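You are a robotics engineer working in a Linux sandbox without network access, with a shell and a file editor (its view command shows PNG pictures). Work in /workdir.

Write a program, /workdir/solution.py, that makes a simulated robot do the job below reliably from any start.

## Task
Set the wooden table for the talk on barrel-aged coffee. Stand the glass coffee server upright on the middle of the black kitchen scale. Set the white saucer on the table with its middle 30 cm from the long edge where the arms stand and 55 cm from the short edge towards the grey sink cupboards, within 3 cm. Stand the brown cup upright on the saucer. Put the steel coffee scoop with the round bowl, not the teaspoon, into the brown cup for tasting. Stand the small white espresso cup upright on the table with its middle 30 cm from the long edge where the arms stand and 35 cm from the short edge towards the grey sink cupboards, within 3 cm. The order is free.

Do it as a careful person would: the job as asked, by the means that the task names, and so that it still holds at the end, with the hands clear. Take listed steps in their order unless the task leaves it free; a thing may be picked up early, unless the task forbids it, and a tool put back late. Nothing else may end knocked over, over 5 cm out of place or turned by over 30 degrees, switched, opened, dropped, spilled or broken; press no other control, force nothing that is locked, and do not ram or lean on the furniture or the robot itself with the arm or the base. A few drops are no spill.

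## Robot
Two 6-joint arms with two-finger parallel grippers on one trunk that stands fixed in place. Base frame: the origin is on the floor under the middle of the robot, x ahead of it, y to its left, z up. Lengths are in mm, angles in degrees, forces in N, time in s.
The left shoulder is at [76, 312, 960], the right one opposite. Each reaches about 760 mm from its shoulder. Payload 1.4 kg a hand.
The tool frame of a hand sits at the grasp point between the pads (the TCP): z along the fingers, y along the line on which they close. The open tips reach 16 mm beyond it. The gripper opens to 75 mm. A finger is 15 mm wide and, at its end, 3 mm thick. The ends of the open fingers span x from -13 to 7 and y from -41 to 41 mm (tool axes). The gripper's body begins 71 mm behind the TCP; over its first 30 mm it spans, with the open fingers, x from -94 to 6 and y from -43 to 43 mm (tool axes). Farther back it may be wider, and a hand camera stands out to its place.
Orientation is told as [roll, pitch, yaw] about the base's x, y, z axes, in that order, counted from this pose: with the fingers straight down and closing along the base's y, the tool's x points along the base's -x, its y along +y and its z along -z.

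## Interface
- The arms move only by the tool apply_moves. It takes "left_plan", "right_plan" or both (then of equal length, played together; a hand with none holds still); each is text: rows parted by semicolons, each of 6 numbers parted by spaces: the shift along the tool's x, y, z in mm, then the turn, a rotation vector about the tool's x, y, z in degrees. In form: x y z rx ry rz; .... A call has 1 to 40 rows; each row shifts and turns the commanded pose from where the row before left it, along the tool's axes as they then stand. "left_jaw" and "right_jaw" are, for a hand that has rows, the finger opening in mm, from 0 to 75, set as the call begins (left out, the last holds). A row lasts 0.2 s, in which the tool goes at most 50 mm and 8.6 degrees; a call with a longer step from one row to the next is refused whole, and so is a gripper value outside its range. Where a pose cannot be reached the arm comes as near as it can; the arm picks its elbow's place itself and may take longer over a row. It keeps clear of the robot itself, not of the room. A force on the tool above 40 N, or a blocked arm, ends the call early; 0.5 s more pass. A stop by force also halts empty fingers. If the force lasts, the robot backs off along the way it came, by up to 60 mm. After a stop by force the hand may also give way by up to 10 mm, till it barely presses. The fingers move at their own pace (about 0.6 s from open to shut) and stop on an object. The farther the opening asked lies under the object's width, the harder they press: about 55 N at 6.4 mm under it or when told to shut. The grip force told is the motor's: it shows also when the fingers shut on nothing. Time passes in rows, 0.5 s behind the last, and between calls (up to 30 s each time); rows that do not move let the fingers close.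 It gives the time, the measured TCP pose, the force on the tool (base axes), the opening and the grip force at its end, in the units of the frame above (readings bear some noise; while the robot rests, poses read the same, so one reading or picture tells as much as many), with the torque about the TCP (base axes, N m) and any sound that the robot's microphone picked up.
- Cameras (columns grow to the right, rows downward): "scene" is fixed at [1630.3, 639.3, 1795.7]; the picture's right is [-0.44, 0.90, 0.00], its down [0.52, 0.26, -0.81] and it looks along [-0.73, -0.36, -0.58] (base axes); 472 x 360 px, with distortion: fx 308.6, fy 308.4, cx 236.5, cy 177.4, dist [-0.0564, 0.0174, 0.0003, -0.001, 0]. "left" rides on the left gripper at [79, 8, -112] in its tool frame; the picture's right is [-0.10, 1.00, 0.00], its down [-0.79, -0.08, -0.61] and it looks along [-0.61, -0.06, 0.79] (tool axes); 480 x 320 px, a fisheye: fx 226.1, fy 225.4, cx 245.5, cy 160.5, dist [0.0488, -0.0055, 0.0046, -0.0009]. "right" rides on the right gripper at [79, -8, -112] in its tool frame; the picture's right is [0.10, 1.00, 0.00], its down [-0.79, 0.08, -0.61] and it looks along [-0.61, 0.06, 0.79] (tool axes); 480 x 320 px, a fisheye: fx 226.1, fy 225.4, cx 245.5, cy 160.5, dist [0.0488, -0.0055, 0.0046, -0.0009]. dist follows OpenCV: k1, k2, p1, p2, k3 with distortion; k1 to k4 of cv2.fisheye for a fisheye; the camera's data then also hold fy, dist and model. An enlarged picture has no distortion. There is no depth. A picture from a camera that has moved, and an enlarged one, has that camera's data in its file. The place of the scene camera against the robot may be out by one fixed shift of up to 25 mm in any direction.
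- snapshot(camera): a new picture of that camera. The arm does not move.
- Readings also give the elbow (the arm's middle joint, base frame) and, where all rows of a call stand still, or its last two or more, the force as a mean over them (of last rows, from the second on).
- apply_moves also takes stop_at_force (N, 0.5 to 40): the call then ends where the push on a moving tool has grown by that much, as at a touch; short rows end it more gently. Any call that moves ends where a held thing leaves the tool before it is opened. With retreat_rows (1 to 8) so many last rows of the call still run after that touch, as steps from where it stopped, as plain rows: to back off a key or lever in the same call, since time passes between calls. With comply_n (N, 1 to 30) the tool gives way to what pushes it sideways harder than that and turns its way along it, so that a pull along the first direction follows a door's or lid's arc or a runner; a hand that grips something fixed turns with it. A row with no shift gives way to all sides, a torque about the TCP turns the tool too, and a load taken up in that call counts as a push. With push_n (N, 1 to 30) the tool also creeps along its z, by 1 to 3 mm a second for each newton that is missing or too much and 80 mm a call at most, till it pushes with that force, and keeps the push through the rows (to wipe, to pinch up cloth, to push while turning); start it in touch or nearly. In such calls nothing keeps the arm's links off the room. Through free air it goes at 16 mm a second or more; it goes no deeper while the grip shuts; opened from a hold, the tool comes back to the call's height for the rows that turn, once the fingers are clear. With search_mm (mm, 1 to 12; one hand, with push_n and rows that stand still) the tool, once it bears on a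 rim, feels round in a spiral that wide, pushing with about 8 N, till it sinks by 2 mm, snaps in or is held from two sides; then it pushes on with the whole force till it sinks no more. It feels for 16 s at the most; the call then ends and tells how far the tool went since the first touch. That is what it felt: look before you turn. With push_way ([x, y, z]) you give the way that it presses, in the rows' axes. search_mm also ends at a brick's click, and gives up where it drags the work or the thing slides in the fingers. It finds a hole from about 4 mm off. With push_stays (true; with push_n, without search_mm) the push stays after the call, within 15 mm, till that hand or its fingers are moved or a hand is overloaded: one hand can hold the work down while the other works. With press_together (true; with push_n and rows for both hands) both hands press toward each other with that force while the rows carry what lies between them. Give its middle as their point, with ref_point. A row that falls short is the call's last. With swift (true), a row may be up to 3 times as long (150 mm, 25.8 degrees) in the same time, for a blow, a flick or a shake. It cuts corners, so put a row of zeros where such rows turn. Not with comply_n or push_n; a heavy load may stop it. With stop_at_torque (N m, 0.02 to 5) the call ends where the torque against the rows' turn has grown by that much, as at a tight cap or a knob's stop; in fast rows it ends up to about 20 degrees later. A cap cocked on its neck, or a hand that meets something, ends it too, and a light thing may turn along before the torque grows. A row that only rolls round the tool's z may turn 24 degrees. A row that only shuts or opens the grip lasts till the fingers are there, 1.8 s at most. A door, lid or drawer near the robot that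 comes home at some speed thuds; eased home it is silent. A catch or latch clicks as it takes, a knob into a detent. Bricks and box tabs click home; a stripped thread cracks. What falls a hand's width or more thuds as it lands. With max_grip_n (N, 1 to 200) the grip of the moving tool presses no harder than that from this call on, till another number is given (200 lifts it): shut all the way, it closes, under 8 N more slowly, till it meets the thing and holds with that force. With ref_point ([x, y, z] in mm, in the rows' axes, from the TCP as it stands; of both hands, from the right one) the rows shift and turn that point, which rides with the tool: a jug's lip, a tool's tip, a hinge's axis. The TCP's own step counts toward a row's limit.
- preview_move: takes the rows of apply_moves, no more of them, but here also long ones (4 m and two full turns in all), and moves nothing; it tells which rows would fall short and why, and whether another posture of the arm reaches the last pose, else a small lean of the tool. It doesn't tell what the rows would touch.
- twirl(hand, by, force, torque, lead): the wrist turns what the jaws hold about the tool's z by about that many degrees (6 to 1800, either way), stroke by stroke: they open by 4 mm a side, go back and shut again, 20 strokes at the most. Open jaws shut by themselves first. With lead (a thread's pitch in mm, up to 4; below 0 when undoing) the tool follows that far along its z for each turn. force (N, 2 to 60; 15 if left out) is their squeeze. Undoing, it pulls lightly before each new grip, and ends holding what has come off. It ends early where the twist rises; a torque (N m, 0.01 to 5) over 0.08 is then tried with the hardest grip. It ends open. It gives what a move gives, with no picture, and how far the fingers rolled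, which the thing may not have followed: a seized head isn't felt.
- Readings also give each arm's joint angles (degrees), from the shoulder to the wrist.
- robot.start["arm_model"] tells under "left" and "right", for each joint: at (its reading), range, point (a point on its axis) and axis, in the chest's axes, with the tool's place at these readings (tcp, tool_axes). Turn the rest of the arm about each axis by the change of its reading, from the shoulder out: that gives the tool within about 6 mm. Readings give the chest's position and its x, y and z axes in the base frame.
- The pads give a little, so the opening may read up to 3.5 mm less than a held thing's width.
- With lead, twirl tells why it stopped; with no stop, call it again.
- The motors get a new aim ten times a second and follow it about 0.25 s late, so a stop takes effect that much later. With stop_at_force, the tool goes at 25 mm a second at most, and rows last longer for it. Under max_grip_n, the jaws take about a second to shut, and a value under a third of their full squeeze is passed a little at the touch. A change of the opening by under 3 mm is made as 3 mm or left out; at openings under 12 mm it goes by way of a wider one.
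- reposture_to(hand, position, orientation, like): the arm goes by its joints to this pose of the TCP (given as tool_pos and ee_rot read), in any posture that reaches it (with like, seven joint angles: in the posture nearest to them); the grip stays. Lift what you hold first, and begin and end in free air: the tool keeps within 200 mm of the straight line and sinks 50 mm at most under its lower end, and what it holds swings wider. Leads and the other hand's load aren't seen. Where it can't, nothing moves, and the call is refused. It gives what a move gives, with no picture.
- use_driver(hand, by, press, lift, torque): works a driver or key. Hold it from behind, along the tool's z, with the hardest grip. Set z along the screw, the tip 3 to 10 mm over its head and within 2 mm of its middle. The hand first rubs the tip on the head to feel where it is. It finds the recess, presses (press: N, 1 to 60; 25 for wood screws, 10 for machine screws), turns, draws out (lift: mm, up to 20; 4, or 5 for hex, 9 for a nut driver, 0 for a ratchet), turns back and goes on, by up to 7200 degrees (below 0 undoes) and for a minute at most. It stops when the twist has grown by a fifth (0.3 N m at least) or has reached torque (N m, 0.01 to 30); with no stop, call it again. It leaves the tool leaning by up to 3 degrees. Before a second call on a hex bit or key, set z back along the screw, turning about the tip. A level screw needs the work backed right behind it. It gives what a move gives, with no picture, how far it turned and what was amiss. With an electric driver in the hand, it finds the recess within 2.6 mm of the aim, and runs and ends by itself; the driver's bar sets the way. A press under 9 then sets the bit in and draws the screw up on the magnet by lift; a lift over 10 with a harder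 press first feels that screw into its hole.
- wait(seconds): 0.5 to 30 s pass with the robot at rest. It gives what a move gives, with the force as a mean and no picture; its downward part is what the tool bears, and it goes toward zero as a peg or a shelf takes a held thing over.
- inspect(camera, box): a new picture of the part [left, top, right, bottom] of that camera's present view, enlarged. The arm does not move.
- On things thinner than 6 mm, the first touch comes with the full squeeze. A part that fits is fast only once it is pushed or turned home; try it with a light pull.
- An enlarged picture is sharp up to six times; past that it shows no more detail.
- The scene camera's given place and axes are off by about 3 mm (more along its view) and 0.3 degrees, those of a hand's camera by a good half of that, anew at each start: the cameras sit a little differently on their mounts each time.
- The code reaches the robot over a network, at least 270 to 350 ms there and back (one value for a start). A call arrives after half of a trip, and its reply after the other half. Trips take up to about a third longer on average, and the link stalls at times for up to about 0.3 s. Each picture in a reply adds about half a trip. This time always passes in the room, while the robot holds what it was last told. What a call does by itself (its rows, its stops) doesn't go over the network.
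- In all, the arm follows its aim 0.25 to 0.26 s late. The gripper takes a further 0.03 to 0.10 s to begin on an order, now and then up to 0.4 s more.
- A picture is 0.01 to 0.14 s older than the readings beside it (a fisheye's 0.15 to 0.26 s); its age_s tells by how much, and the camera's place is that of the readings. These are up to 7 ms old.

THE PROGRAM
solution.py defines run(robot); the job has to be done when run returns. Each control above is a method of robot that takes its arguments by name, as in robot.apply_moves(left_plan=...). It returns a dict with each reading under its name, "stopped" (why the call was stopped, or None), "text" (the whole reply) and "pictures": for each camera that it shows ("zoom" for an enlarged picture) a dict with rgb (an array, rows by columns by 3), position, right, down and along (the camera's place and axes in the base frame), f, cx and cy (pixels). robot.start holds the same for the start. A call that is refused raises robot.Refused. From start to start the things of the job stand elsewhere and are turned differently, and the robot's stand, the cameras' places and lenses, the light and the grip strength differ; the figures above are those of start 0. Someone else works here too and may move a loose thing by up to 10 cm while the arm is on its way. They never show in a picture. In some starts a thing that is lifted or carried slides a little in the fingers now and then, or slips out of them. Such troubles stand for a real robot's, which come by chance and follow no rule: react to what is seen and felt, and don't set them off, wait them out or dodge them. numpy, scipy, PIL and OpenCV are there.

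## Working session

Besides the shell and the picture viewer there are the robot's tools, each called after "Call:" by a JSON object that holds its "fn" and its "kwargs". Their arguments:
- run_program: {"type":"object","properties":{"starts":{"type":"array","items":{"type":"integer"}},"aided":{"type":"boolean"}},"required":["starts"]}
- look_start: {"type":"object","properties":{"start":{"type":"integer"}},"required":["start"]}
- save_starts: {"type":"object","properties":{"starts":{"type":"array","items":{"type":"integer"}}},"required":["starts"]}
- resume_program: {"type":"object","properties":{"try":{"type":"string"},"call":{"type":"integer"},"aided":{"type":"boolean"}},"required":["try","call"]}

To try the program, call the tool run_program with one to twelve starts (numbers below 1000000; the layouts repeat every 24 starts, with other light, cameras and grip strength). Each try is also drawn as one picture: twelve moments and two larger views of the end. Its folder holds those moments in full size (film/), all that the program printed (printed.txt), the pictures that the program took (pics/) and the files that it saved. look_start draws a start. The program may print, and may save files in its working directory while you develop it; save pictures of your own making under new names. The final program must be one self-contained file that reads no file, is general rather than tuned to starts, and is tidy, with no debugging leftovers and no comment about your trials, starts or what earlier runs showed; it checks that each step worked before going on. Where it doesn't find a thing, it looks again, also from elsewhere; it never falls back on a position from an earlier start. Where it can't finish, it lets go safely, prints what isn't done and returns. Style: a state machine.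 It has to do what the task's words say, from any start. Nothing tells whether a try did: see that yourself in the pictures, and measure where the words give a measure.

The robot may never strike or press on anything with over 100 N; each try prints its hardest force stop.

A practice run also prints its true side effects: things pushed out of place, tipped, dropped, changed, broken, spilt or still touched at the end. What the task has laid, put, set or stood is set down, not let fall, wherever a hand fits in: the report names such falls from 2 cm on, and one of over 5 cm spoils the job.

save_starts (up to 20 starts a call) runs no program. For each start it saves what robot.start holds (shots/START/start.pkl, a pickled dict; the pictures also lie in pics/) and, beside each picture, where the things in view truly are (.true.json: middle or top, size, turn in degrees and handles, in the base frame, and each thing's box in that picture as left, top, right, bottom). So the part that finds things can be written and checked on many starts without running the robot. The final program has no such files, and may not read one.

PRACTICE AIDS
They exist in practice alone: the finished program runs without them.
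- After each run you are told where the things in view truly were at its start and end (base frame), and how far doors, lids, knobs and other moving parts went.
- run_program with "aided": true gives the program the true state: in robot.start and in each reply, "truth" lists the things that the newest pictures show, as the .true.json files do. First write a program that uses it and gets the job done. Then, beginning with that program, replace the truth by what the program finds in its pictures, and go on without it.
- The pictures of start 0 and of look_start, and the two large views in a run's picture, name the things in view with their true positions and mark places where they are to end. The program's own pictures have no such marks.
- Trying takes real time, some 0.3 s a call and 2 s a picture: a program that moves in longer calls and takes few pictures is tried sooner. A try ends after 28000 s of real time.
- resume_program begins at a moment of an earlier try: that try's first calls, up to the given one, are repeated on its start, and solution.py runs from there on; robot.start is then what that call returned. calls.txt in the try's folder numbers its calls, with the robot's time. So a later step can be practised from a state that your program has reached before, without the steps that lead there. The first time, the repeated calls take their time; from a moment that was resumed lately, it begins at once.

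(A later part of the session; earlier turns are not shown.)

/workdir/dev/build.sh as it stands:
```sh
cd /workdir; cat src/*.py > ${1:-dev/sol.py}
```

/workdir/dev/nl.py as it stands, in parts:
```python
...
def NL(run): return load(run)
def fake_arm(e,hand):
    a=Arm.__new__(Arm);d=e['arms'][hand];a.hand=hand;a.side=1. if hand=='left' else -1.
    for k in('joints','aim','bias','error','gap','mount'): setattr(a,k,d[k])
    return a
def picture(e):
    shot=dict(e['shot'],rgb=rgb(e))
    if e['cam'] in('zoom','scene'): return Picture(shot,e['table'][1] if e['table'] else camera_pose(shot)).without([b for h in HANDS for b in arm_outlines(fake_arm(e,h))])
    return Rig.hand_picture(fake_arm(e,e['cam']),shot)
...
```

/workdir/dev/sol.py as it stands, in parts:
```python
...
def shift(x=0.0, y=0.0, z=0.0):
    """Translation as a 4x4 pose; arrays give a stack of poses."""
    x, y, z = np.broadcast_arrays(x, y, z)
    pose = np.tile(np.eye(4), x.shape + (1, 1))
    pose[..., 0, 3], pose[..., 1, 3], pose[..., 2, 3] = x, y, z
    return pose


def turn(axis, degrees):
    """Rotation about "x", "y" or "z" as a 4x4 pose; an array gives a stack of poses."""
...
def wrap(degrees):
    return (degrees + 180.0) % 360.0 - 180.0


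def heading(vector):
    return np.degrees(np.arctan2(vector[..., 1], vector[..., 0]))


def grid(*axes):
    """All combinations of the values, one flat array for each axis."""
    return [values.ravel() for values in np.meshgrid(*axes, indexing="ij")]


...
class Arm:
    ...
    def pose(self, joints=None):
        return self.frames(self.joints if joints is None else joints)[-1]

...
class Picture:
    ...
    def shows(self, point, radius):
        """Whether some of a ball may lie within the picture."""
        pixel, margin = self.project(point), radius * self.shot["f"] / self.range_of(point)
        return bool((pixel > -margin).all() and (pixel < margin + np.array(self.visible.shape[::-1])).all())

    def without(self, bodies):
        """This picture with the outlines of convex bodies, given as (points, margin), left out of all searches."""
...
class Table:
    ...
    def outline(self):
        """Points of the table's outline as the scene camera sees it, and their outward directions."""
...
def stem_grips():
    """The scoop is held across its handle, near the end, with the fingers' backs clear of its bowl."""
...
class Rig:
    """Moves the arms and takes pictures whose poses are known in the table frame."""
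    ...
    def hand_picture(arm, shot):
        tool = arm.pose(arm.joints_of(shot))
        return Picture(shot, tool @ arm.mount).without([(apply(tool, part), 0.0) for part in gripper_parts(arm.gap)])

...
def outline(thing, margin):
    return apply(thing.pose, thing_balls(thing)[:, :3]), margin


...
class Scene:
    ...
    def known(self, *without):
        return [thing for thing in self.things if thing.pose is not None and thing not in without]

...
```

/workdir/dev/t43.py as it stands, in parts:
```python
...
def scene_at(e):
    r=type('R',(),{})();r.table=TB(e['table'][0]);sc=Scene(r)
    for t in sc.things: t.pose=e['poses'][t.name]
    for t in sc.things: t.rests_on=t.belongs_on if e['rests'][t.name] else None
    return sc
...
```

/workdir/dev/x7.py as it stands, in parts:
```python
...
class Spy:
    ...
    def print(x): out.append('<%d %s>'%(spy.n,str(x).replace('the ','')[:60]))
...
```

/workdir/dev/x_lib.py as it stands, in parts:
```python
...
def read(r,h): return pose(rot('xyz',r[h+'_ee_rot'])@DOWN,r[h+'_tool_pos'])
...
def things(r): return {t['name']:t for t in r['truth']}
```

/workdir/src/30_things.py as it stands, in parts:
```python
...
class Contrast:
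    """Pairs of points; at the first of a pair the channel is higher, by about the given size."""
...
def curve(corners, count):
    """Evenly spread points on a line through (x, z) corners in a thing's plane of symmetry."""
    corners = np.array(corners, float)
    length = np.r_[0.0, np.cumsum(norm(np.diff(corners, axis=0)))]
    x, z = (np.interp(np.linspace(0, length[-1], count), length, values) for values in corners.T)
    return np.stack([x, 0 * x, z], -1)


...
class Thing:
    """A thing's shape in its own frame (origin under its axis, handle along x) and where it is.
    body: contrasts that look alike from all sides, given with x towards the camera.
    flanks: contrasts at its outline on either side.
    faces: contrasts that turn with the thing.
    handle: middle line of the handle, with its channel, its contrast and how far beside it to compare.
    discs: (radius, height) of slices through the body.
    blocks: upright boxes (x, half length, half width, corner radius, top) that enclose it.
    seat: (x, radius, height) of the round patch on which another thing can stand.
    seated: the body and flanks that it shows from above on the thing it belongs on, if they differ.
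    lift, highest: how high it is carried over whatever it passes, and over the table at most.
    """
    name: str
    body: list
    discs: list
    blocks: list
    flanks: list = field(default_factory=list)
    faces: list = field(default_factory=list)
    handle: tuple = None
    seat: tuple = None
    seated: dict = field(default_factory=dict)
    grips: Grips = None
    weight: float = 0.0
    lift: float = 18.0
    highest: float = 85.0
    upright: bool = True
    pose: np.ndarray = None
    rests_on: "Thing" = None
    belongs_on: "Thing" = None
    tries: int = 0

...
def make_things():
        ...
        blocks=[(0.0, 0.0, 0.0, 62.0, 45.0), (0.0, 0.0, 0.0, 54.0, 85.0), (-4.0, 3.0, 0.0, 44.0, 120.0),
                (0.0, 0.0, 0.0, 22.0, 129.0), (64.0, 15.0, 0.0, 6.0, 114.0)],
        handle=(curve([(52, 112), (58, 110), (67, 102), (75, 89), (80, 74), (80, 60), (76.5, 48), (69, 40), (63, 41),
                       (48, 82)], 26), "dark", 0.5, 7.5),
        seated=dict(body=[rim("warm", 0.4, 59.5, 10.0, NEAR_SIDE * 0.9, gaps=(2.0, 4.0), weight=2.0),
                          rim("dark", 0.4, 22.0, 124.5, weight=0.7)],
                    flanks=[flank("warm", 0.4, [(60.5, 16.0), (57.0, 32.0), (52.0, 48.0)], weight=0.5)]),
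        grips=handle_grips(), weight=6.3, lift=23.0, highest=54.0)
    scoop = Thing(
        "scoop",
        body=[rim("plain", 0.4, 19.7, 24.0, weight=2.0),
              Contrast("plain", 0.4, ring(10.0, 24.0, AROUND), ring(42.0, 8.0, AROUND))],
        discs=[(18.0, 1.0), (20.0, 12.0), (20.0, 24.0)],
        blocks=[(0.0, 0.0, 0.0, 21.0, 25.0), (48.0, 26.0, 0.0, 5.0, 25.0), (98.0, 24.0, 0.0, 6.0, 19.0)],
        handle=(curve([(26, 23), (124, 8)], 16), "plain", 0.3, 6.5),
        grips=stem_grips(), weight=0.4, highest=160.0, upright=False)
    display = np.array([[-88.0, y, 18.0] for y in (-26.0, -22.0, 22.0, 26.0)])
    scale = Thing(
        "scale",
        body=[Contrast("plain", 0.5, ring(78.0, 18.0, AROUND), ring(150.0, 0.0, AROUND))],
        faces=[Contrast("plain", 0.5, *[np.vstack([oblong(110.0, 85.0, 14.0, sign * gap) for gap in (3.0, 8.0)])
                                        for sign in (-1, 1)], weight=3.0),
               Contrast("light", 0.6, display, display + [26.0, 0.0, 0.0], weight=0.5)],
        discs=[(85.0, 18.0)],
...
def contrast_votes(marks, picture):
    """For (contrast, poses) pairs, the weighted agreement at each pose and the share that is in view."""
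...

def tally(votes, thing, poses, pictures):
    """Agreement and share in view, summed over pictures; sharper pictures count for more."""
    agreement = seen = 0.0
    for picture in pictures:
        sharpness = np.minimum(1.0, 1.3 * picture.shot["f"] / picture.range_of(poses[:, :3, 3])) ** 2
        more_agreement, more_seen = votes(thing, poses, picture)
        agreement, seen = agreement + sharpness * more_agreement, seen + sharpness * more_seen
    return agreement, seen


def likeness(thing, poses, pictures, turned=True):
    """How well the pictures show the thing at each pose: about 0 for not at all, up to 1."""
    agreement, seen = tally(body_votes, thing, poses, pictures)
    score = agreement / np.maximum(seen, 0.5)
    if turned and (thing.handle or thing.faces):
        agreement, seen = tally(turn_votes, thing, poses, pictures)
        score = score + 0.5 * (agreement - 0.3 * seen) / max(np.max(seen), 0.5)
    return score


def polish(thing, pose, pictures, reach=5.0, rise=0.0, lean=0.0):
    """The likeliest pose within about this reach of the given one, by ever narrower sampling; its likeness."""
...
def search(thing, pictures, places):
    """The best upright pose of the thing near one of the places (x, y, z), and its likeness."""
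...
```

View /workdir/dev/m.png

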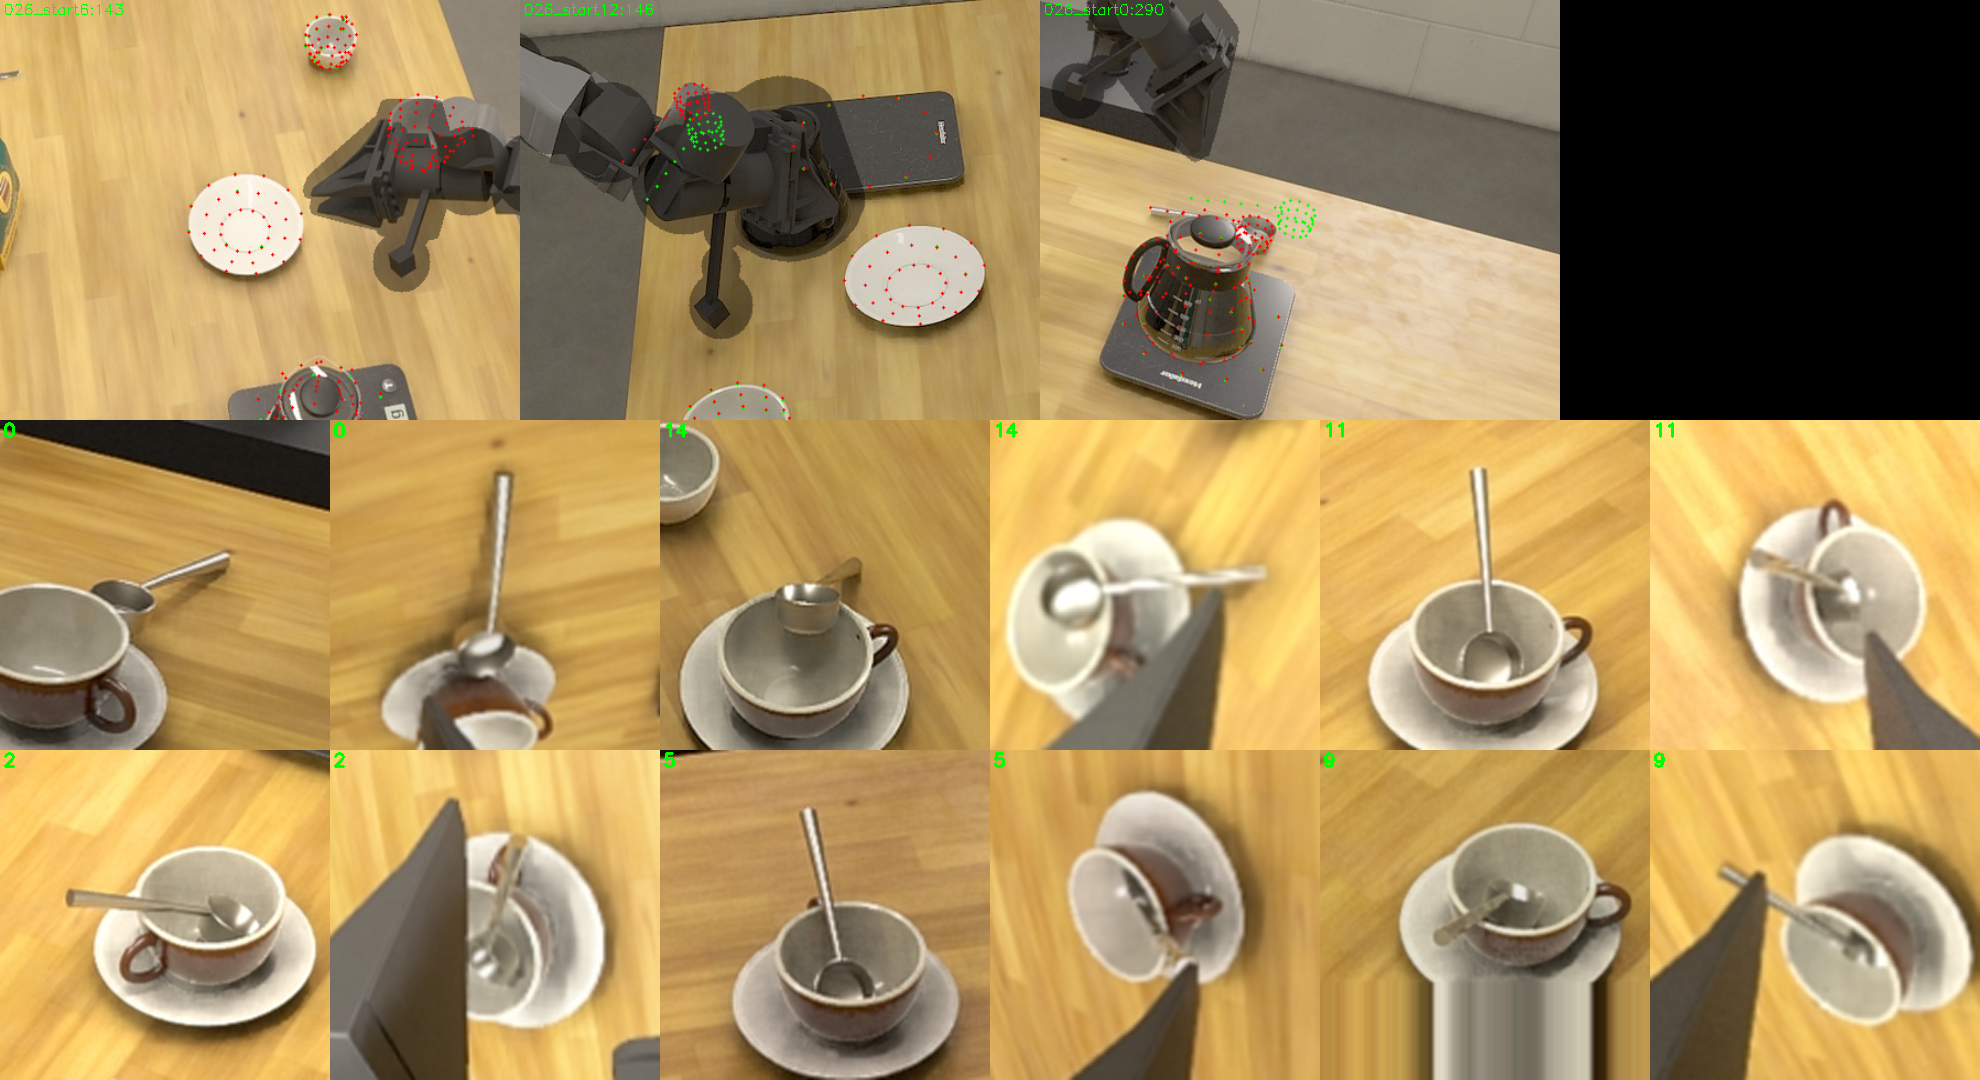

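```bash
cd /workdir && python3 - <<'EOF'
def sub(f,a,b):
    s=open(f).read();assert s.count(a)==1,(f,a,s.count(a));open(f,'w').write(s.replace(a,b))
f='src/30_things.py'
sub(f,'''    lift, highest: how''','''    aslant: contrasts by which alone it is known when it does not lie level.
    lift, highest: how''')
sub(f,'''    grips: Grips = None
''','''    aslant: list = None
    grips: Grips = None
''')
sub(f,'''    scoop = Thing(
''','''    stem = curve([(58, 18), (118, 9), (133, 6.5)], 11)
    scoop = Thing(
''')
sub(f,'''        grips=stem_grips(),''','''        aslant=[Contrast("plain", 0.25, stem[:9], stem[:9] + [0.0, beside, 0.0]) for beside in (-11.0, 11.0)]
        + [Contrast("plain", 0.25, stem[8:9], stem[10:], weight=0.4)],
        grips=stem_grips(),''')
sub(f,'''def tally(votes''','''def aslant_votes(thing, poses, picture):
    return contrast_votes([(contrast, poses) for contrast in thing.aslant], picture)


def tally(votes''')
sub(f,'''    agreement, seen = tally(body_votes, thing, poses, pictures)
    score = agreement / np.maximum(seen, 0.5)
''','''    if thing.aslant and abs(poses[:, 2, 0].mean()) > 0.03:
        agreement, seen = tally(aslant_votes, thing, poses, pictures)
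        return (1.6 * agreement - 0.6 * seen) / np.maximum(seen, 0.5)
    agreement, seen = tally(body_votes, thing, poses, pictures)
    score = agreement / np.maximum(seen, 0.5)
''')
s=open(f).read().rstrip('\n')+'''


def search_aslant(scoop, near, pictures):
    """The likeliest pose of a scoop that fell near this pose: with its end on the table, or in its cup."""
    x, y, yaw = grid(np.arange(-60.0, 131.0, 8.0), np.arange(-80.0, 81.0, 5.0), np.arange(-50.0, 51.0, 5.0))
    ends = near @ shift(124.0 + x, y, 8.0) @ turn("z", yaw)
    ends = ends[np.argsort(-likeness(scoop, ends @ turn("y", 10.0) @ shift(-124.0, 0.0, -8.0), pictures))[:150]]
    propped = (ends[:, None] @ turn("y", np.arange(-9.0, 37.0, 3.0)) @ shift(-124.0, 0.0, -8.0)).reshape(-1, 4, 4)
    yaw, y, pitch = grid(np.arange(0.0, 360.0, 3.0), [-10.0, 0.0, 10.0], np.arange(27.0, 49.0, 3.0))
    inside = shift(*scoop.belongs_on.pose[:3, 3]) @ turn("z", yaw) @ shift(0.0, y, 14.0) @ turn("y", -pitch)
    found = []
    for poses in (propped, inside):
        agreement, seen = tally(aslant_votes, scoop, poses, pictures)
        found.append(polish(scoop, poses[np.argmax(agreement - 0.4 * seen)], pictures, 4.0, rise=3.0, lean=2.0))
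    return found


'''
open(f,'w').write(s)
EOF
bash dev/build.sh; cd dev; cat > t67.py <<'EOF'
# all recorded falls -> pictures of the first survey after
from t43 import *
def falls(run):
    L=NL(run);k=0
    while k<len(L):
        e=L[k]
        if e['state']=='let_go' and e['thing']=='scoop' and L[k-1]['state']!='let_go' and L[k-1]['state'] in('watch','carry','recover','lift'):
            near=e['poses']['scoop'];j=k
            while L[j]['state']!='survey':j+=1
            hands=[x for x in L[k:j] if x['kind']=='pic' and x['state']=='look_around'];m=j
            while L[m]['state']=='survey' and m<len(L)-1:m+=1
            S=L[j];pics=[picture(x) for x in L[j:m] if x['kind']=='pic']
            for x in hands:
                a=fake_arm(x,x['cam']);a.error=S['arms'][x['cam']]['error'];pics.append(Rig.hand_picture(a,dict(x['shot'],rgb=rgb(x))))
            yield S,near,pics,L[m-1];k=m
        k+=1
def true_rod(e):
    t=e['truth']['coffee scoop'];c=np.array(t['centre'])-[0,0,900.];c[:2]+=e['table'][0]-(np.array(e['truth']['tasting table']['top'][:2])-[500,600]);return c,t['yaw'],t.get('tilt',0)
def err(P,e):
    c,yaw,tilt=true_rod(e);return np.r_[(P@[53.5,0,12,1])[:3]-c,wrap(heading(P[:,0])-yaw),np.degrees(np.arcsin(P[2,0]))]
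if __name__=='__main__':
  for run in sys.argv[1:]:
    for S,near,pics,E in falls(run):
        sc=scene_at(S);t=sc.things[5];t0=time.process_time()
        P,s=sc.search(t,pics);views=[p.without([outline(o,2.) for o in sc.known(t)]) for p in pics if p.shows(near[:3,3],200.)]
        t1=time.process_time();F=search_aslant(t,near,views)
        c,yaw,tilt=true_rod(E);print(run[-11:],S['n'],'z%.0f t%d'%(c[2],tilt),'| flat %.2f'%s,err(P,E)[:4].round(),*['| %.2f %s'%(s,err(P,E).round()) for P,s in F],'%.0fs'%(time.process_time()-t1),flush=True)
EOF
(OMP_NUM_THREADS=1 python3 t67.py $(cd ../runs; ls -d 025*) > w0.txt 2>&1 & OMP_NUM_THREADS=1 python3 t67.py $(cd ../runs; ls -d 026*) > w1.txt 2>&1; wait); cat w0.txt w1.txt | sed 's/\. / /g; s/\.\]/]/g; s/  */ /g'
```

```text
025_start0 306 z12 t1 | flat 0.53 [ 2 -3 -0 -3] | 0.83 [-1 -4 -2 -1 -0] | -0.33 [ 197 -280 52 80 45] 1s
025_start0 365 z12 t1 | flat 0.97 [ 0 3 -0 -0] | 1.01 [ 0 2 -2 1 1] | 0.21 [ 91 -50 40 97 27] 1s
025_start0 425 z55 t48 | flat 0.31 [ 26 -29 -43 -51] | 0.47 [ 89 -28 -32 15 -9] | -0.37 [58 77 -4 11 26] 1s
025_start1 320 z21 t75 | flat 0.31 [ 4 5 -9 16] | 0.98 [ 82 11 27 -0 -34] | -0.03 [ 105 -285 42 -94 45] 1s
025_start10 282 z21 t79 | flat 0.43 [ 3 -5 -9 -0] | 0.60 [ 38 80 -13 -19 6] | 0.00 [ 140 -329 39 151 38] 1s
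025_start13 271 z21 t8 | flat 0.90 [ 1 1 -9 4] | 0.83 [-17 19 14 15 -21] | 0.00 [ 30 -103 36 -101 30] 1s
025_start15 287 z31 t1 | flat 0.14 [ 170 -566 -19 -43] | 0.25 [ 34 58 -2 -13 -11] | 0.31 [ 21 2 21 -135 25] 1s
025_start17 301 z55 t44 | flat 0.33 [ -8 -23 -43 -25] | 0.38 [-42 1 -28 -4 -8] | 0.28 [ 30 -12 -0 127 26] 1s
025_start19 315 z13 t81 | flat 0.54 [-1 4 -1 -6] | 0.85 [-2 -3 10 -1 -9] | -0.11 [ 58 -223 43 -106 32] 1s
025_start19 438 z12 t1 | flat 0.87 [-1 3 0 -1] | 0.95 [-1 0 -5 -2 2] | -0.02 [ 118 -174 47 -26 30] 1s
025_start19 533 z61 t69 | flat 0.28 [276 664 -49 -83] | 0.00 [ 66 13 -60 -37 9] | 0.65 [-7 -1 -1 5 35] 1s
025_start2 345 z12 t1 | flat 1.03 [-0 1 -0 0] | 1.06 [-0 2 -2 1 -0] | -0.12 [ 145 -218 44 -105 27] 1s
025_start2 403 z7 t166 | flat 0.39 [-104 -11 5 158] | 0.97 [ 6 4 -8 0 8] | 0.60 [ 38 -70 49 173 27] 1s
025_start4 292 z23 t43 | flat 0.19 [ -2 456 -11 160] | 0.96 [ 7 -43 22 -42 -18] | 0.69 [ 16 -86 41 11 45] 1s
025_start6 372 z13 t81 | flat 0.56 [-3 4 -1 -4] | 0.96 [-6 8 -9 -7 6] | -0.04 [ 123 -275 48 24 36] 1s
025_start6 435 z20 t7 | flat 0.96 [ 0 -0 -8 -4] | 0.78 [-28 -6 15 -16 -21] | 0.04 [ 109 -121 35 77 27] 1s
025_start8 293 z63 t43 | flat 0.32 [-161 -570 -51 136] | 0.11 [ 54 -23 -41 80 -10] | 0.87 [ -5 4 -1 -11 36] 1s
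026_start0 375 z22 t9 | flat 0.45 [-21 3 -10 -7] | 0.93 [-2 3 -1 1 -9] | 0.62 [114 -4 42 -39 40] 1s
026_start1 330 z13 t81 | flat 0.64 [ 5 -1 -1 -12] | 0.33 [20 11 -2 -8 -0] | 0.04 [ 171 161 45 -154 31] 1s
026_start1 401 z12 t1 | flat 0.94 [ 0 1 -0 1] | 0.96 [-4 1 3 -3 -3] | 0.28 [ 69 -155 52 121 51] 1s
026_start1 474 z14 t39 | flat 0.77 [-1 -1 -2 -3] | 0.99 [-4 -1 2 -5 -3] | 0.42 [118 -5 41 90 27] 1s
026_start11 380 z65 t42 | flat 0.38 [ 16 513 -53 166] | 0.56 [-84 79 -58 -5 3] | 0.90 [ 4 -0 -0 6 41] 1s
026_start12 435 z13 t81 | flat 0.66 [-0 -2 -1 -7] | 0.99 [-1 -3 -5 -8 3] | -0.10 [125 78 43 14 31] 1s
026_start12 492 z12 t1 | flat 1.06 [-2 -0 -0 -1] | 1.09 [-2 0 -2 -0 0] | -0.11 [171 28 49 2 44] 1s
026_start12 548 z12 t1 | flat 1.04 [-2 1 0 -1] | 0.98 [-3 -2 -4 -2 3] | -0.11 [105 114 45 -23 31] 1s
026_start14 388 z46 t33 | flat 0.34 [ -32 -489 -34 -41] | 0.83 [ 43 -7 -32 -31 -4] | 0.02 [ 39 78 22 -127 49] 1s
026_start2 393 z12 t1 | flat 0.93 [-1 1 0 0] | 0.98 [-0 2 -1 1 0] | 0.32 [ 75 -126 44 20 29] 1s
026_start2 462 z59 t32 | flat 0.33 [-246 654 -47 -50] | -0.19 [ 42 -142 -31 -61 -17] | 0.85 [ 1 -5 -1 -8 35] 1s
026_start20 312 z61 t78 | flat 0.22 [ 419 -203 -49 144] | 0.46 [-80 -55 -18 -9 -27] | 0.91 [-3 -0 2 -3 37] 1s
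026_start3 326 z12 t1 | flat 0.97 [-0 1 0 -2] | 0.97 [-4 2 -4 1 2] | -0.19 [134 84 56 60 49] 1s
026_start3 388 z12 t1 | flat 0.99 [-2 2 -0 -1] | 0.97 [-1 -1 4 -3 -3] | 0.24 [143 -75 47 26 32] 1s
026_start3 451 z13 t81 | flat 0.68 [ 3 -2 -1 -9] | 0.98 [ -2 -4 -4 -10 3] | -0.30 [146 83 47 60 35] 1s
026_start5 269 z12 t1 | flat 0.87 [ 0 3 -0 -1] | 0.94 [-1 3 -5 -0 2] | -0.44 [175 121 50 137 38] 0s
026_start5 359 z12 t1 | flat 0.85 [-0 3 0 0] | 0.89 [-0 2 -0 -1 -0] | 0.14 [116 -62 43 -26 33] 1s
026_start5 406 z12 t1 | flat 0.86 [ 0 1 -0 0] | 0.83 [ -8 11 34 5 -35] | 0.13 [117 -66 41 -27 27] 0s
026_start5 468 z63 t38 | flat 0.22 [-301 635 -51 -32] | 0.00 [ 29 1 -48 4 1] | 0.98 [ 5 4 1 5 39] 1s
026_start6 381 z12 t1 | flat 1.05 [-2 3 0 0] | 1.06 [-2 2 -0 0 1] | -0.10 [148 70 51 -82 39] 1s
026_start6 449 z12 t1 | flat 1.02 [-3 4 0 2] | 1.05 [-4 2 -5 0 2] | 0.03 [133 -76 47 -26 33] 1s
026_start6 520 z13 t81 | flat 0.75 [-2 -0 -1 -7] | 0.78 [-1 -0 -1 -6 0] | 0.50 [100 94 44 2 28] 1s
026_start9 386 z63 t37 | flat 0.33 [-137 674 -51 84] | 0.00 [-15 11 -29 -96 -18] | 0.89 [ 3 2 -1 -1 36] 1s
```

```bash
cd /workdir && ls && wc -l src/*.py solution.py && cat src/00_head.py src/10_arm.py
```

```text
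dev
pics
runs
shots
solution.py
src
src_old1
src_old2
src_old3
src_old4
src_old5
start0
    90 src/00_head.py
   152 src/10_arm.py
   231 src/20_pics.py
    60 src/25_grips.py
   283 src/30_things.py
   149 src/40_rig.py
   313 src/50_plan.py
   150 src/55_scene.py
   384 src/60_job.py
  1759 solution.py
  3571 total
"""Set the table for the coffee talk.

The work is done in the table frame: x, y as in the robot's base frame, z above the table top,
in mm and degrees.  The scene camera is fitted to the table's edges and maps the wood grain.
The hand cameras find their true place on that map, which corrects the soft arms' readings.
A state machine then moves one thing at a time and checks each step by sight and by feel.
"""
import contextlib
import copy
import itertools
from dataclasses import dataclass, field, replace
from enum import Enum

import cv2
import numpy as np
from scipy.ndimage import maximum_filter1d
from scipy.spatial.transform import Rotation

TABLE_HEIGHT = 900.0
TABLE_SIZE = np.array([1000.0, 1200.0])
TABLE_THICKNESS = 40.0
HANDS = ("left", "right")


# ---------------------------------------------------------------- geometry

def shift(x=0.0, y=0.0, z=0.0):
    """Translation as a 4x4 pose; arrays give a stack of poses."""
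    x, y, z = np.broadcast_arrays(x, y, z)
    pose = np.tile(np.eye(4), x.shape + (1, 1))
    pose[..., 0, 3], pose[..., 1, 3], pose[..., 2, 3] = x, y, z
    return pose


def turn(axis, degrees):
    """Rotation about "x", "y" or "z" as a 4x4 pose; an array gives a stack of poses."""
    angle = np.radians(degrees)
    i, j = {"x": (1, 2), "y": (2, 0), "z": (0, 1)}[axis]
    pose = np.tile(np.eye(4), np.shape(angle) + (1, 1))
    pose[..., i, i] = pose[..., j, j] = np.cos(angle)
    pose[..., j, i] = np.sin(angle)
    pose[..., i, j] = -np.sin(angle)
    return pose


def apply(pose, points):
    """Points (m, 3) under a pose or a stack of poses."""
    return points @ np.swapaxes(pose[..., :3, :3], -1, -2) + pose[..., None, :3, 3]


def nudge(pose, change):
    """The pose shifted by change[:3] and turned about itself by change[3:], in table axes."""
    change = np.asarray(change, float)
    moved = np.array(np.broadcast_to(pose, change.shape[:-1] + (4, 4)))
    moved[..., :3, :3] = Rotation.from_rotvec(change[..., 3:], degrees=True).as_matrix() @ pose[:3, :3]
    moved[..., :3, 3] += change[..., :3]
    return moved


def difference(start, end):
    """The change with which nudge() leads from start to end."""
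    spin = Rotation.from_matrix(end[..., :3, :3] @ np.swapaxes(start[..., :3, :3], -1, -2))
    return np.concatenate([end[..., :3, 3] - start[..., :3, 3], spin.as_rotvec(degrees=True)], -1)


def norm(vectors):
    return np.linalg.norm(vectors, axis=-1)


def wrap(degrees):
    return (degrees + 180.0) % 360.0 - 180.0


def heading(vector):
    return np.degrees(np.arctan2(vector[..., 1], vector[..., 0]))


def grid(*axes):
    """All combinations of the values, one flat array for each axis."""
    return [values.ravel() for values in np.meshgrid(*axes, indexing="ij")]


def ring(radius, height, angles):
    angles = np.radians(angles)
    return np.stack([radius * np.cos(angles), radius * np.sin(angles), np.full(len(angles), height)], -1)


DOWN = turn("y", 180.0)


# ---------------------------------------------------------------- the arms

UPPER_ARM, FOREARM, FOREARM_RISE, WRIST = 264.0, 245.0, 60.0, 74.0
TOOL_OFFSET = np.array([44.0, 0.0, 166.3])
JOINT_LOW = np.array([-147.0, -87.0, -70.0, -87.0, -87.0, -117.0])
JOINT_HIGH = np.array([147.0, 117.0, 84.0, 87.0, 87.0, 117.0])
STIFFNESS = np.array([80.0, 100.0, 90.0, 10.0, 10.0, 10.0])
ERROR_SPREAD = np.array([1.0, 1.0, 1.0, 3.0, 3.0, 4.0, 15.0, 15.0, 5.0])
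NO_LOAD = np.zeros(4)


def link_frames(side, joints):
    """Frames of shoulder, elbow, wrist pitch, wrist yaw and tool; side is 1 left, -1 right."""
    q = np.moveaxis(joints, -1, 0)
    shoulder = shift(60.0, 300.0 * side, 960.0 - TABLE_HEIGHT) @ turn("z", q[0]) @ shift(20.0) @ turn("y", q[1])
    elbow = shoulder @ shift(z=UPPER_ARM) @ turn("y", q[2])
    pitch = elbow @ shift(FOREARM, 0.0, FOREARM_RISE) @ turn("y", q[3])
    yaw = pitch @ shift(WRIST) @ turn("z", q[4])
    tool = yaw @ turn("x", q[5]) @ turn("y", 90.0) @ shift(*TOOL_OFFSET)
    return shoulder, elbow, pitch, yaw, tool


def solve_joints(side, tool):
    """Joint angles for tool poses; the elbow is stretched where the arm is too short."""
    wrist = tool[..., :3, 3] - tool[..., :3, :3] @ TOOL_OFFSET - [60.0, 300.0 * side, 960.0 - TABLE_HEIGHT]
    swing = heading(wrist)
    rest = turn("z", -swing) @ tool @ turn("y", -90.0)
    pitch = np.arctan2(-rest[..., 2, 0], rest[..., 0, 0])
    yaw = np.arcsin(np.clip(rest[..., 1, 0], -1.0, 1.0))
    roll = np.arctan2(-rest[..., 1, 2], rest[..., 1, 1])
    out = norm(wrist[..., :2]) - 20.0 - WRIST * np.cos(pitch)
    up = wrist[..., 2] + WRIST * np.sin(pitch)
    span, lower = np.hypot(out, up), np.hypot(FOREARM, FOREARM_RISE)
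    bend = np.arccos(np.minimum((UPPER_ARM ** 2 + span ** 2 - lower ** 2) / (2 * UPPER_ARM * span), 1.0))
    lean = np.arctan2(out, up) - bend
    slope = np.arctan2(FOREARM_RISE, FOREARM) - np.arctan2(up - UPPER_ARM * np.cos(lean), out - UPPER_ARM * np.sin(lean))
    return np.stack([swing, *np.degrees([lean, slope - lean, pitch - slope, yaw, roll])], -1)


def gripper_parts(gap):
    """Points on the edges of the two fingers and of the gripper's body, in the tool frame."""
    finger = np.array([(x, gap / 2 + y, z) for xs, thickness, z in (((-8.0, 7.0), 3.5, 17.0), ((-90.0, 7.0), 24.0, -58.0),
                                                                    ((-90.0, 7.0), 24.0, -71.0))
                       for x in xs for y in (0.0, thickness)])
    body = np.stack(grid([-94.0, 6.0], [-50.0, 50.0], [-62.0, -125.0]), -1)
    return [np.linspace(corners[:, None], corners[None], 8).reshape(-1, 3)
            for corners in (finger, finger * [1, -1, 1], body)]


class Arm:
    """One arm: its readings, its commanded pose, and how its true pose differs from the readings."""

    def __init__(self, robot, hand):
        self.hand = hand
        self.side = 1.0 if hand == "left" else -1.0
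        self.take_readings(robot.start)
        self.start_afresh()
        self.mount = np.linalg.inv(self.read_pose) @ camera_pose(robot.start["pictures"][hand])
        self.error = np.zeros(9)
        self.sightings = []
        self.sags_far = False

    def start_afresh(self):
        """Take the measured pose for the commanded one."""
        self.command, self.aim = self.read_pose, self.joints
        self.bias, self.load = np.zeros(6), NO_LOAD

    def take_readings(self, reply):
        roll, pitch, yaw = reply[f"{self.hand}_ee_rot"]
        place = np.array(reply[f"{self.hand}_tool_pos"]) - [0.0, 0.0, TABLE_HEIGHT]
        self.read_pose = shift(*place) @ turn("z", yaw) @ turn("y", pitch) @ turn("x", roll) @ DOWN
        self.readings = list(reply[f"{self.hand}_joint angles"])
        q, side = self.readings, self.side
        self.joints = np.array([-side * q[0], q[1], q[3] - 90.0, q[4], side * (q[5] - 90.0), -side * q[6]])
        self.gap = reply[f"{self.hand}_finger_gap"]

    def joints_of(self, shot):
        """The joint readings that belong to a picture of the hand camera."""
        return solve_joints(self.side, camera_pose(shot) @ np.linalg.inv(self.mount))

    def frames(self, joints, error=None):
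        """True link frames at these joint readings."""
        error = self.error if error is None else error
        return [shift(*error[6:]) @ frame for frame in link_frames(self.side, joints + error[:6])]

    def pose(self, joints=None):
        return self.frames(self.joints if joints is None else joints)[-1]

    def solve(self, pose):
        """Joint readings at which the tool truly has this pose."""
        return solve_joints(self.side, shift(*-self.error[6:]) @ pose) - self.error[:6]

    def solve_near(self, pose, most_lean=9.0):
        """Like solve, but the tool leans forward where the wrist cannot bend further down."""
        joints, leaned, lean = self.solve(pose), np.array(pose), 0.0
        for _ in range(3):
            lean = np.clip(lean + 0.8 * (joints[..., 3] - JOINT_HIGH[3] + 3.0), 0.0, most_lean)
            if not np.any(lean):
                break
            swing = joints[..., 0]
            leaned[..., :3, :3] = (turn("z", swing) @ turn("y", -lean) @ turn("z", -swing) @ pose)[..., :3, :3]
            joints = self.solve(leaned)
        return joints

    def learn(self, joints, camera, spread):
        """Fit the joint and base errors to all measured poses of the hand camera, trusting outliers less."""
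        floor = np.diag(np.array([1.0, 1.0, 1.0, 0.2, 0.2, 0.2]) ** 2)
        self.sightings.append((joints, camera, np.linalg.inv(4.0 * spread + floor)))
        joints, cameras, sureness = (np.array(values) for values in zip(*self.sightings))
        for tolerance in (1000.0, 100.0, 30.0, 10.0, 10.0, 10.0):
            poses = [self.frames(joints, self.error + step)[-1] @ self.mount
                     for step in np.vstack([np.zeros(9), 0.1 * np.eye(9)])]
            slope = np.stack([difference(poses[0], moved) for moved in poses[1:]], -1) / 0.1
            miss = difference(poses[0], cameras)
            weight = 1.0 / (1.0 + np.einsum("ni,nij,nj->n", miss, sureness, miss) / tolerance)
            trusted = np.einsum("n,nik,nij->nkj", weight, slope, sureness)
            self.error = self.error + np.linalg.solve(
                np.einsum("nkj,njl->kl", trusted, slope) + np.diag(ERROR_SPREAD ** -2.0),
                np.einsum("nkj,nj->k", trusted, miss) - self.error / ERROR_SPREAD ** 2)

    def sag(self, joints, loads):
        """What the joints give under loads: weight times its centre (x, y, z, 1) in the tool frame."""
        heights = link_frames(self.side, joints[:, None] + 0.1 * np.vstack([np.zeros(6), np.eye(6)]))[-1][..., 2, :]
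        energy = np.einsum("nki,ni->nk", heights, loads) / 1000.0
        return np.degrees((energy[:, 1:] - energy[:, :1]) / np.radians(0.1) / STIFFNESS)

    def command_rows(self, path):
        """Rows for apply_moves through these joint angles; the commanded pose moves on to their end."""
        rows = []
        for pose in link_frames(self.side, path)[-1]:
            step = np.round(difference(np.eye(4), np.linalg.inv(self.command) @ pose), 2)
            rows.append(" ".join(f"{value:.2f}" for value in step))
            self.command = self.command @ nudge(np.eye(4), step)
        return ";".join(rows)


def pace(side, waypoints, step):
    """Joint angles for each row along the waypoints, at most step mm apart, easing in and out."""
    knots = np.arange(len(waypoints))
    fine = np.linspace(0, knots[-1], 24 * knots[-1] + 1)
    joints = np.stack([np.interp(fine, knots, values) for values in waypoints.T], -1)
    poses = link_frames(side, joints)[-1]
    change = difference(poses[:-1], poses[1:])
    length = np.r_[0.0, np.cumsum(np.maximum(norm(change[:, :3]), 5.7 * norm(change[:, 3:])) + 1e-6)]
    speeds = np.ones(1)
    while speeds.sum() * step < length[-1]:
        count = np.arange(len(speeds) + 1)
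        speeds = np.minimum(1.0, 0.4 * (1 + np.minimum(count, count[::-1])))
    along = np.cumsum(speeds) / speeds.sum() * length[-1]
    return np.stack([np.interp(along, length, values) for values in joints.T], -1)
```

```bash
cd /workdir && cat src/55_scene.py
```

```text
# ---------------------------------------------------------------- what stands where

REACH_DEPTH = 640.0
SURELY_SEEN, PLAINLY_SEEN, CLEARLY_SEEN, BARELY_SEEN, FAINTLY_SEEN = 0.9, 0.7, 0.55, 0.38, 0.25
STAYED = 14.0


def outline(thing, margin):
    return apply(thing.pose, thing_balls(thing)[:, :3]), margin


def stack_under(thing):
    """What the thing rests on, what that rests on, and so on."""
    return [] if thing.rests_on is None else [thing.rests_on] + stack_under(thing.rests_on)


def shows_its_turn(thing, pose, pictures):
    """Whether the parts that tell how the thing is turned are seen at this pose."""
    agreement, seen = tally(turn_votes, thing, pose[None], pictures)
    return bool(np.all(agreement > 0.35 * np.maximum(seen, 0.4)))


def agreement_in_view(thing, pose, pictures):
    """How well those parts of the thing that are in view agree with this pose."""
    agreement, seen = np.array(tally(body_votes, thing, pose[None], pictures))[:, 0]
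    if thing.handle or thing.faces:
        agreement, seen = np.array(tally(turn_votes, thing, pose[None], pictures))[:, 0] + [agreement, seen]
    return agreement / (seen + 0.03)


def holds_something(cup, picture):
    """Whether the picture looks well into the cup and shows more there than its plain white inside."""
    mouth = apply(cup.pose, np.vstack([ring(radius, 58.0, np.arange(0.0, 360.0, 4.0)) for radius in range(4, 35, 2)]))
    pixels, distance = picture.project(mouth[None]), picture.range_of(mouth.mean(0))
    if picture.sample(picture.visible, pixels).min() < 0.99 or picture.pose[2, 3] - mouth[0, 2] < 0.45 * distance:
        return False
    light, millimetre = picture.channels["light"], picture.shot["f"] / distance
    detail = abs(blur(light, 1.5 * millimetre) - blur(light, 5.0 * millimetre))
    return np.quantile(picture.sample(detail, pixels), 0.9) > 0.075


class Scene:
    """The things on the table, and the search for them in pictures."""

    def __init__(self, rig):
        self.rig = rig
        self.things = make_things()
        self.missed = []

    def known(self, *without):
        return [thing for thing in self.things if thing.pose is not None and thing not in without]

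    def put(self, thing, pose):
        """Note a thing's new pose, or None if it is lost; what rests on it has gone along."""
        if thing.pose is not None and pose is not None:
            for other in self.known():
                if thing in stack_under(other):
                    other.pose = shift(*(pose - thing.pose)[:3, 3]) @ other.pose
        thing.pose = pose
        thing.rests_on = thing.belongs_on if pose is not None and pose[2, 3] > 3.0 else None

    def in_front_of(self, thing, picture):
        """The others that are nearer to the camera, without those under or on the thing."""
        return [other for other in self.known(thing, *stack_under(thing)) if thing not in stack_under(other)
                and picture.range_of(other.pose[:3, 3]) < picture.range_of(thing.pose[:3, 3])]

    def views_of(self, thing, pictures):
        """The pictures without what stands on the thing or in front of it."""
        on_top = [other for other in self.known() if thing in stack_under(other)]
        return [picture.without([outline(other, 2.0) for other in on_top + self.in_front_of(thing, picture)])
                for picture in pictures if picture.shows(thing.pose[:3, 3], 250.0)] or pictures[:1]

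    def search(self, thing, pictures, reach=None):
        """The thing's best pose and likeness, on the bare table or where it belongs, within reach of its last place."""
        x, y = grid(np.arange(15.0, REACH_DEPTH, 6.0), np.arange(15.0, TABLE_SIZE[1] - 10.0, 6.0))
        places = np.stack([x, y, 0 * x], -1) + [*self.rig.table.corner, 0.0]
        if reach:
            places = places[norm(places[:, :2] - thing.place) < reach]
        beside = [other for other in self.known(thing) if thing not in (other.belongs_on, *stack_under(other))]
        levels = [places[clearance(np.pad(places, ((0, 0), (0, 1)))[:, None], beside) > 10.0]]
        support = thing.belongs_on
        if support in self.known() and support.seat:
            seat = support.seat_point
            levels.append(places[norm(places[:, :2] - seat[:2]) < support.seat[1]] + [0.0, 0.0, seat[2]])
        return max([search(thing, pictures, level) for level in levels if len(level)],
                   key=lambda found: found[1], default=(thing.pose, 0.0))

    def sight(self, thing, pictures):
        """The thing's pose, at its last place or within a push of it; None if it is seen to be gone."""
        views = self.views_of(thing, pictures)
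        here, score = polish(thing, thing.pose, views)
        hidden = tally(body_votes, thing, thing.pose[None], views)[1] < 0.5
        if score < SURELY_SEEN or thing.faces:
            other, better = self.search(thing, views, reach=130.0 if score < PLAINLY_SEEN else 40.0)
            if norm(other[:2, 3] - thing.place) > STAYED:
                telling = agreement_in_view(thing, other, views) > agreement_in_view(thing, here, views) + 0.1
            else:
                telling = shows_its_turn(thing, other, views)
            if telling and better > max(score + 0.15, PLAINLY_SEEN if hidden else CLEARLY_SEEN):
                return other
        if score > BARELY_SEEN:
            return here
        return thing.pose if hidden else None

    def lies_in_cup(self, thing, hand_views):
        cup = thing.belongs_on
        return cup.pose is not None and any(
            holds_something(cup, view.without([outline(other, 2.0) for other in self.in_front_of(cup, view)]))
            for view in [self.rig.close_up(cup.place)] + hand_views)

    def survey(self, hand_views):
        """Find every thing; tell whether each one was seen, and near its last place."""
        pictures = self.rig.scan(REACH_DEPTH) + hand_views
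        as_expected = True
        for thing in self.things:
            if not thing.upright and thing.rests_on:
                if self.lies_in_cup(thing, hand_views):
                    continue
                if not hand_views:
                    return False
                self.put(thing, None)
            pose = None if thing.pose is None else self.sight(thing, pictures)
            as_expected &= pose is not None and pose is not thing.pose and norm(pose[:2, 3] - thing.place) < 25.0
            if pose is None:
                pose, score = self.search(thing, pictures)
                pose = pose if score > (BARELY_SEEN if thing.upright else CLEARLY_SEEN) else None
            self.put(thing, pose)
        return as_expected

    def notice_moves(self, place, held=None):
        """Whether something around this place no longer stands where it stood; its new pose is noted.

        A thing that is not seen anywhere counts only once, as it may just be hard to make out beside the arm.
        """
        picture = self.rig.close_up(place, 220.0).without([outline(held, 14.0)] if held else [])
        moved = False
        for thing in self.known(held):
            if (thing.upright or not thing.rests_on) and picture.shows(thing.pose[:3, 3], 100.0):
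                pose = self.sight(thing, [picture])
                if pose is None and thing.upright and thing not in self.missed:
                    print(f"the {thing.name} is not seen in its place")
                    self.missed.append(thing)
                    moved = True
                elif pose is not None and norm(pose[:2, 3] - thing.place) > STAYED:
                    print(f"the {thing.name} has been moved")
                    self.put(thing, pose)
                    moved = True
        return moved
```

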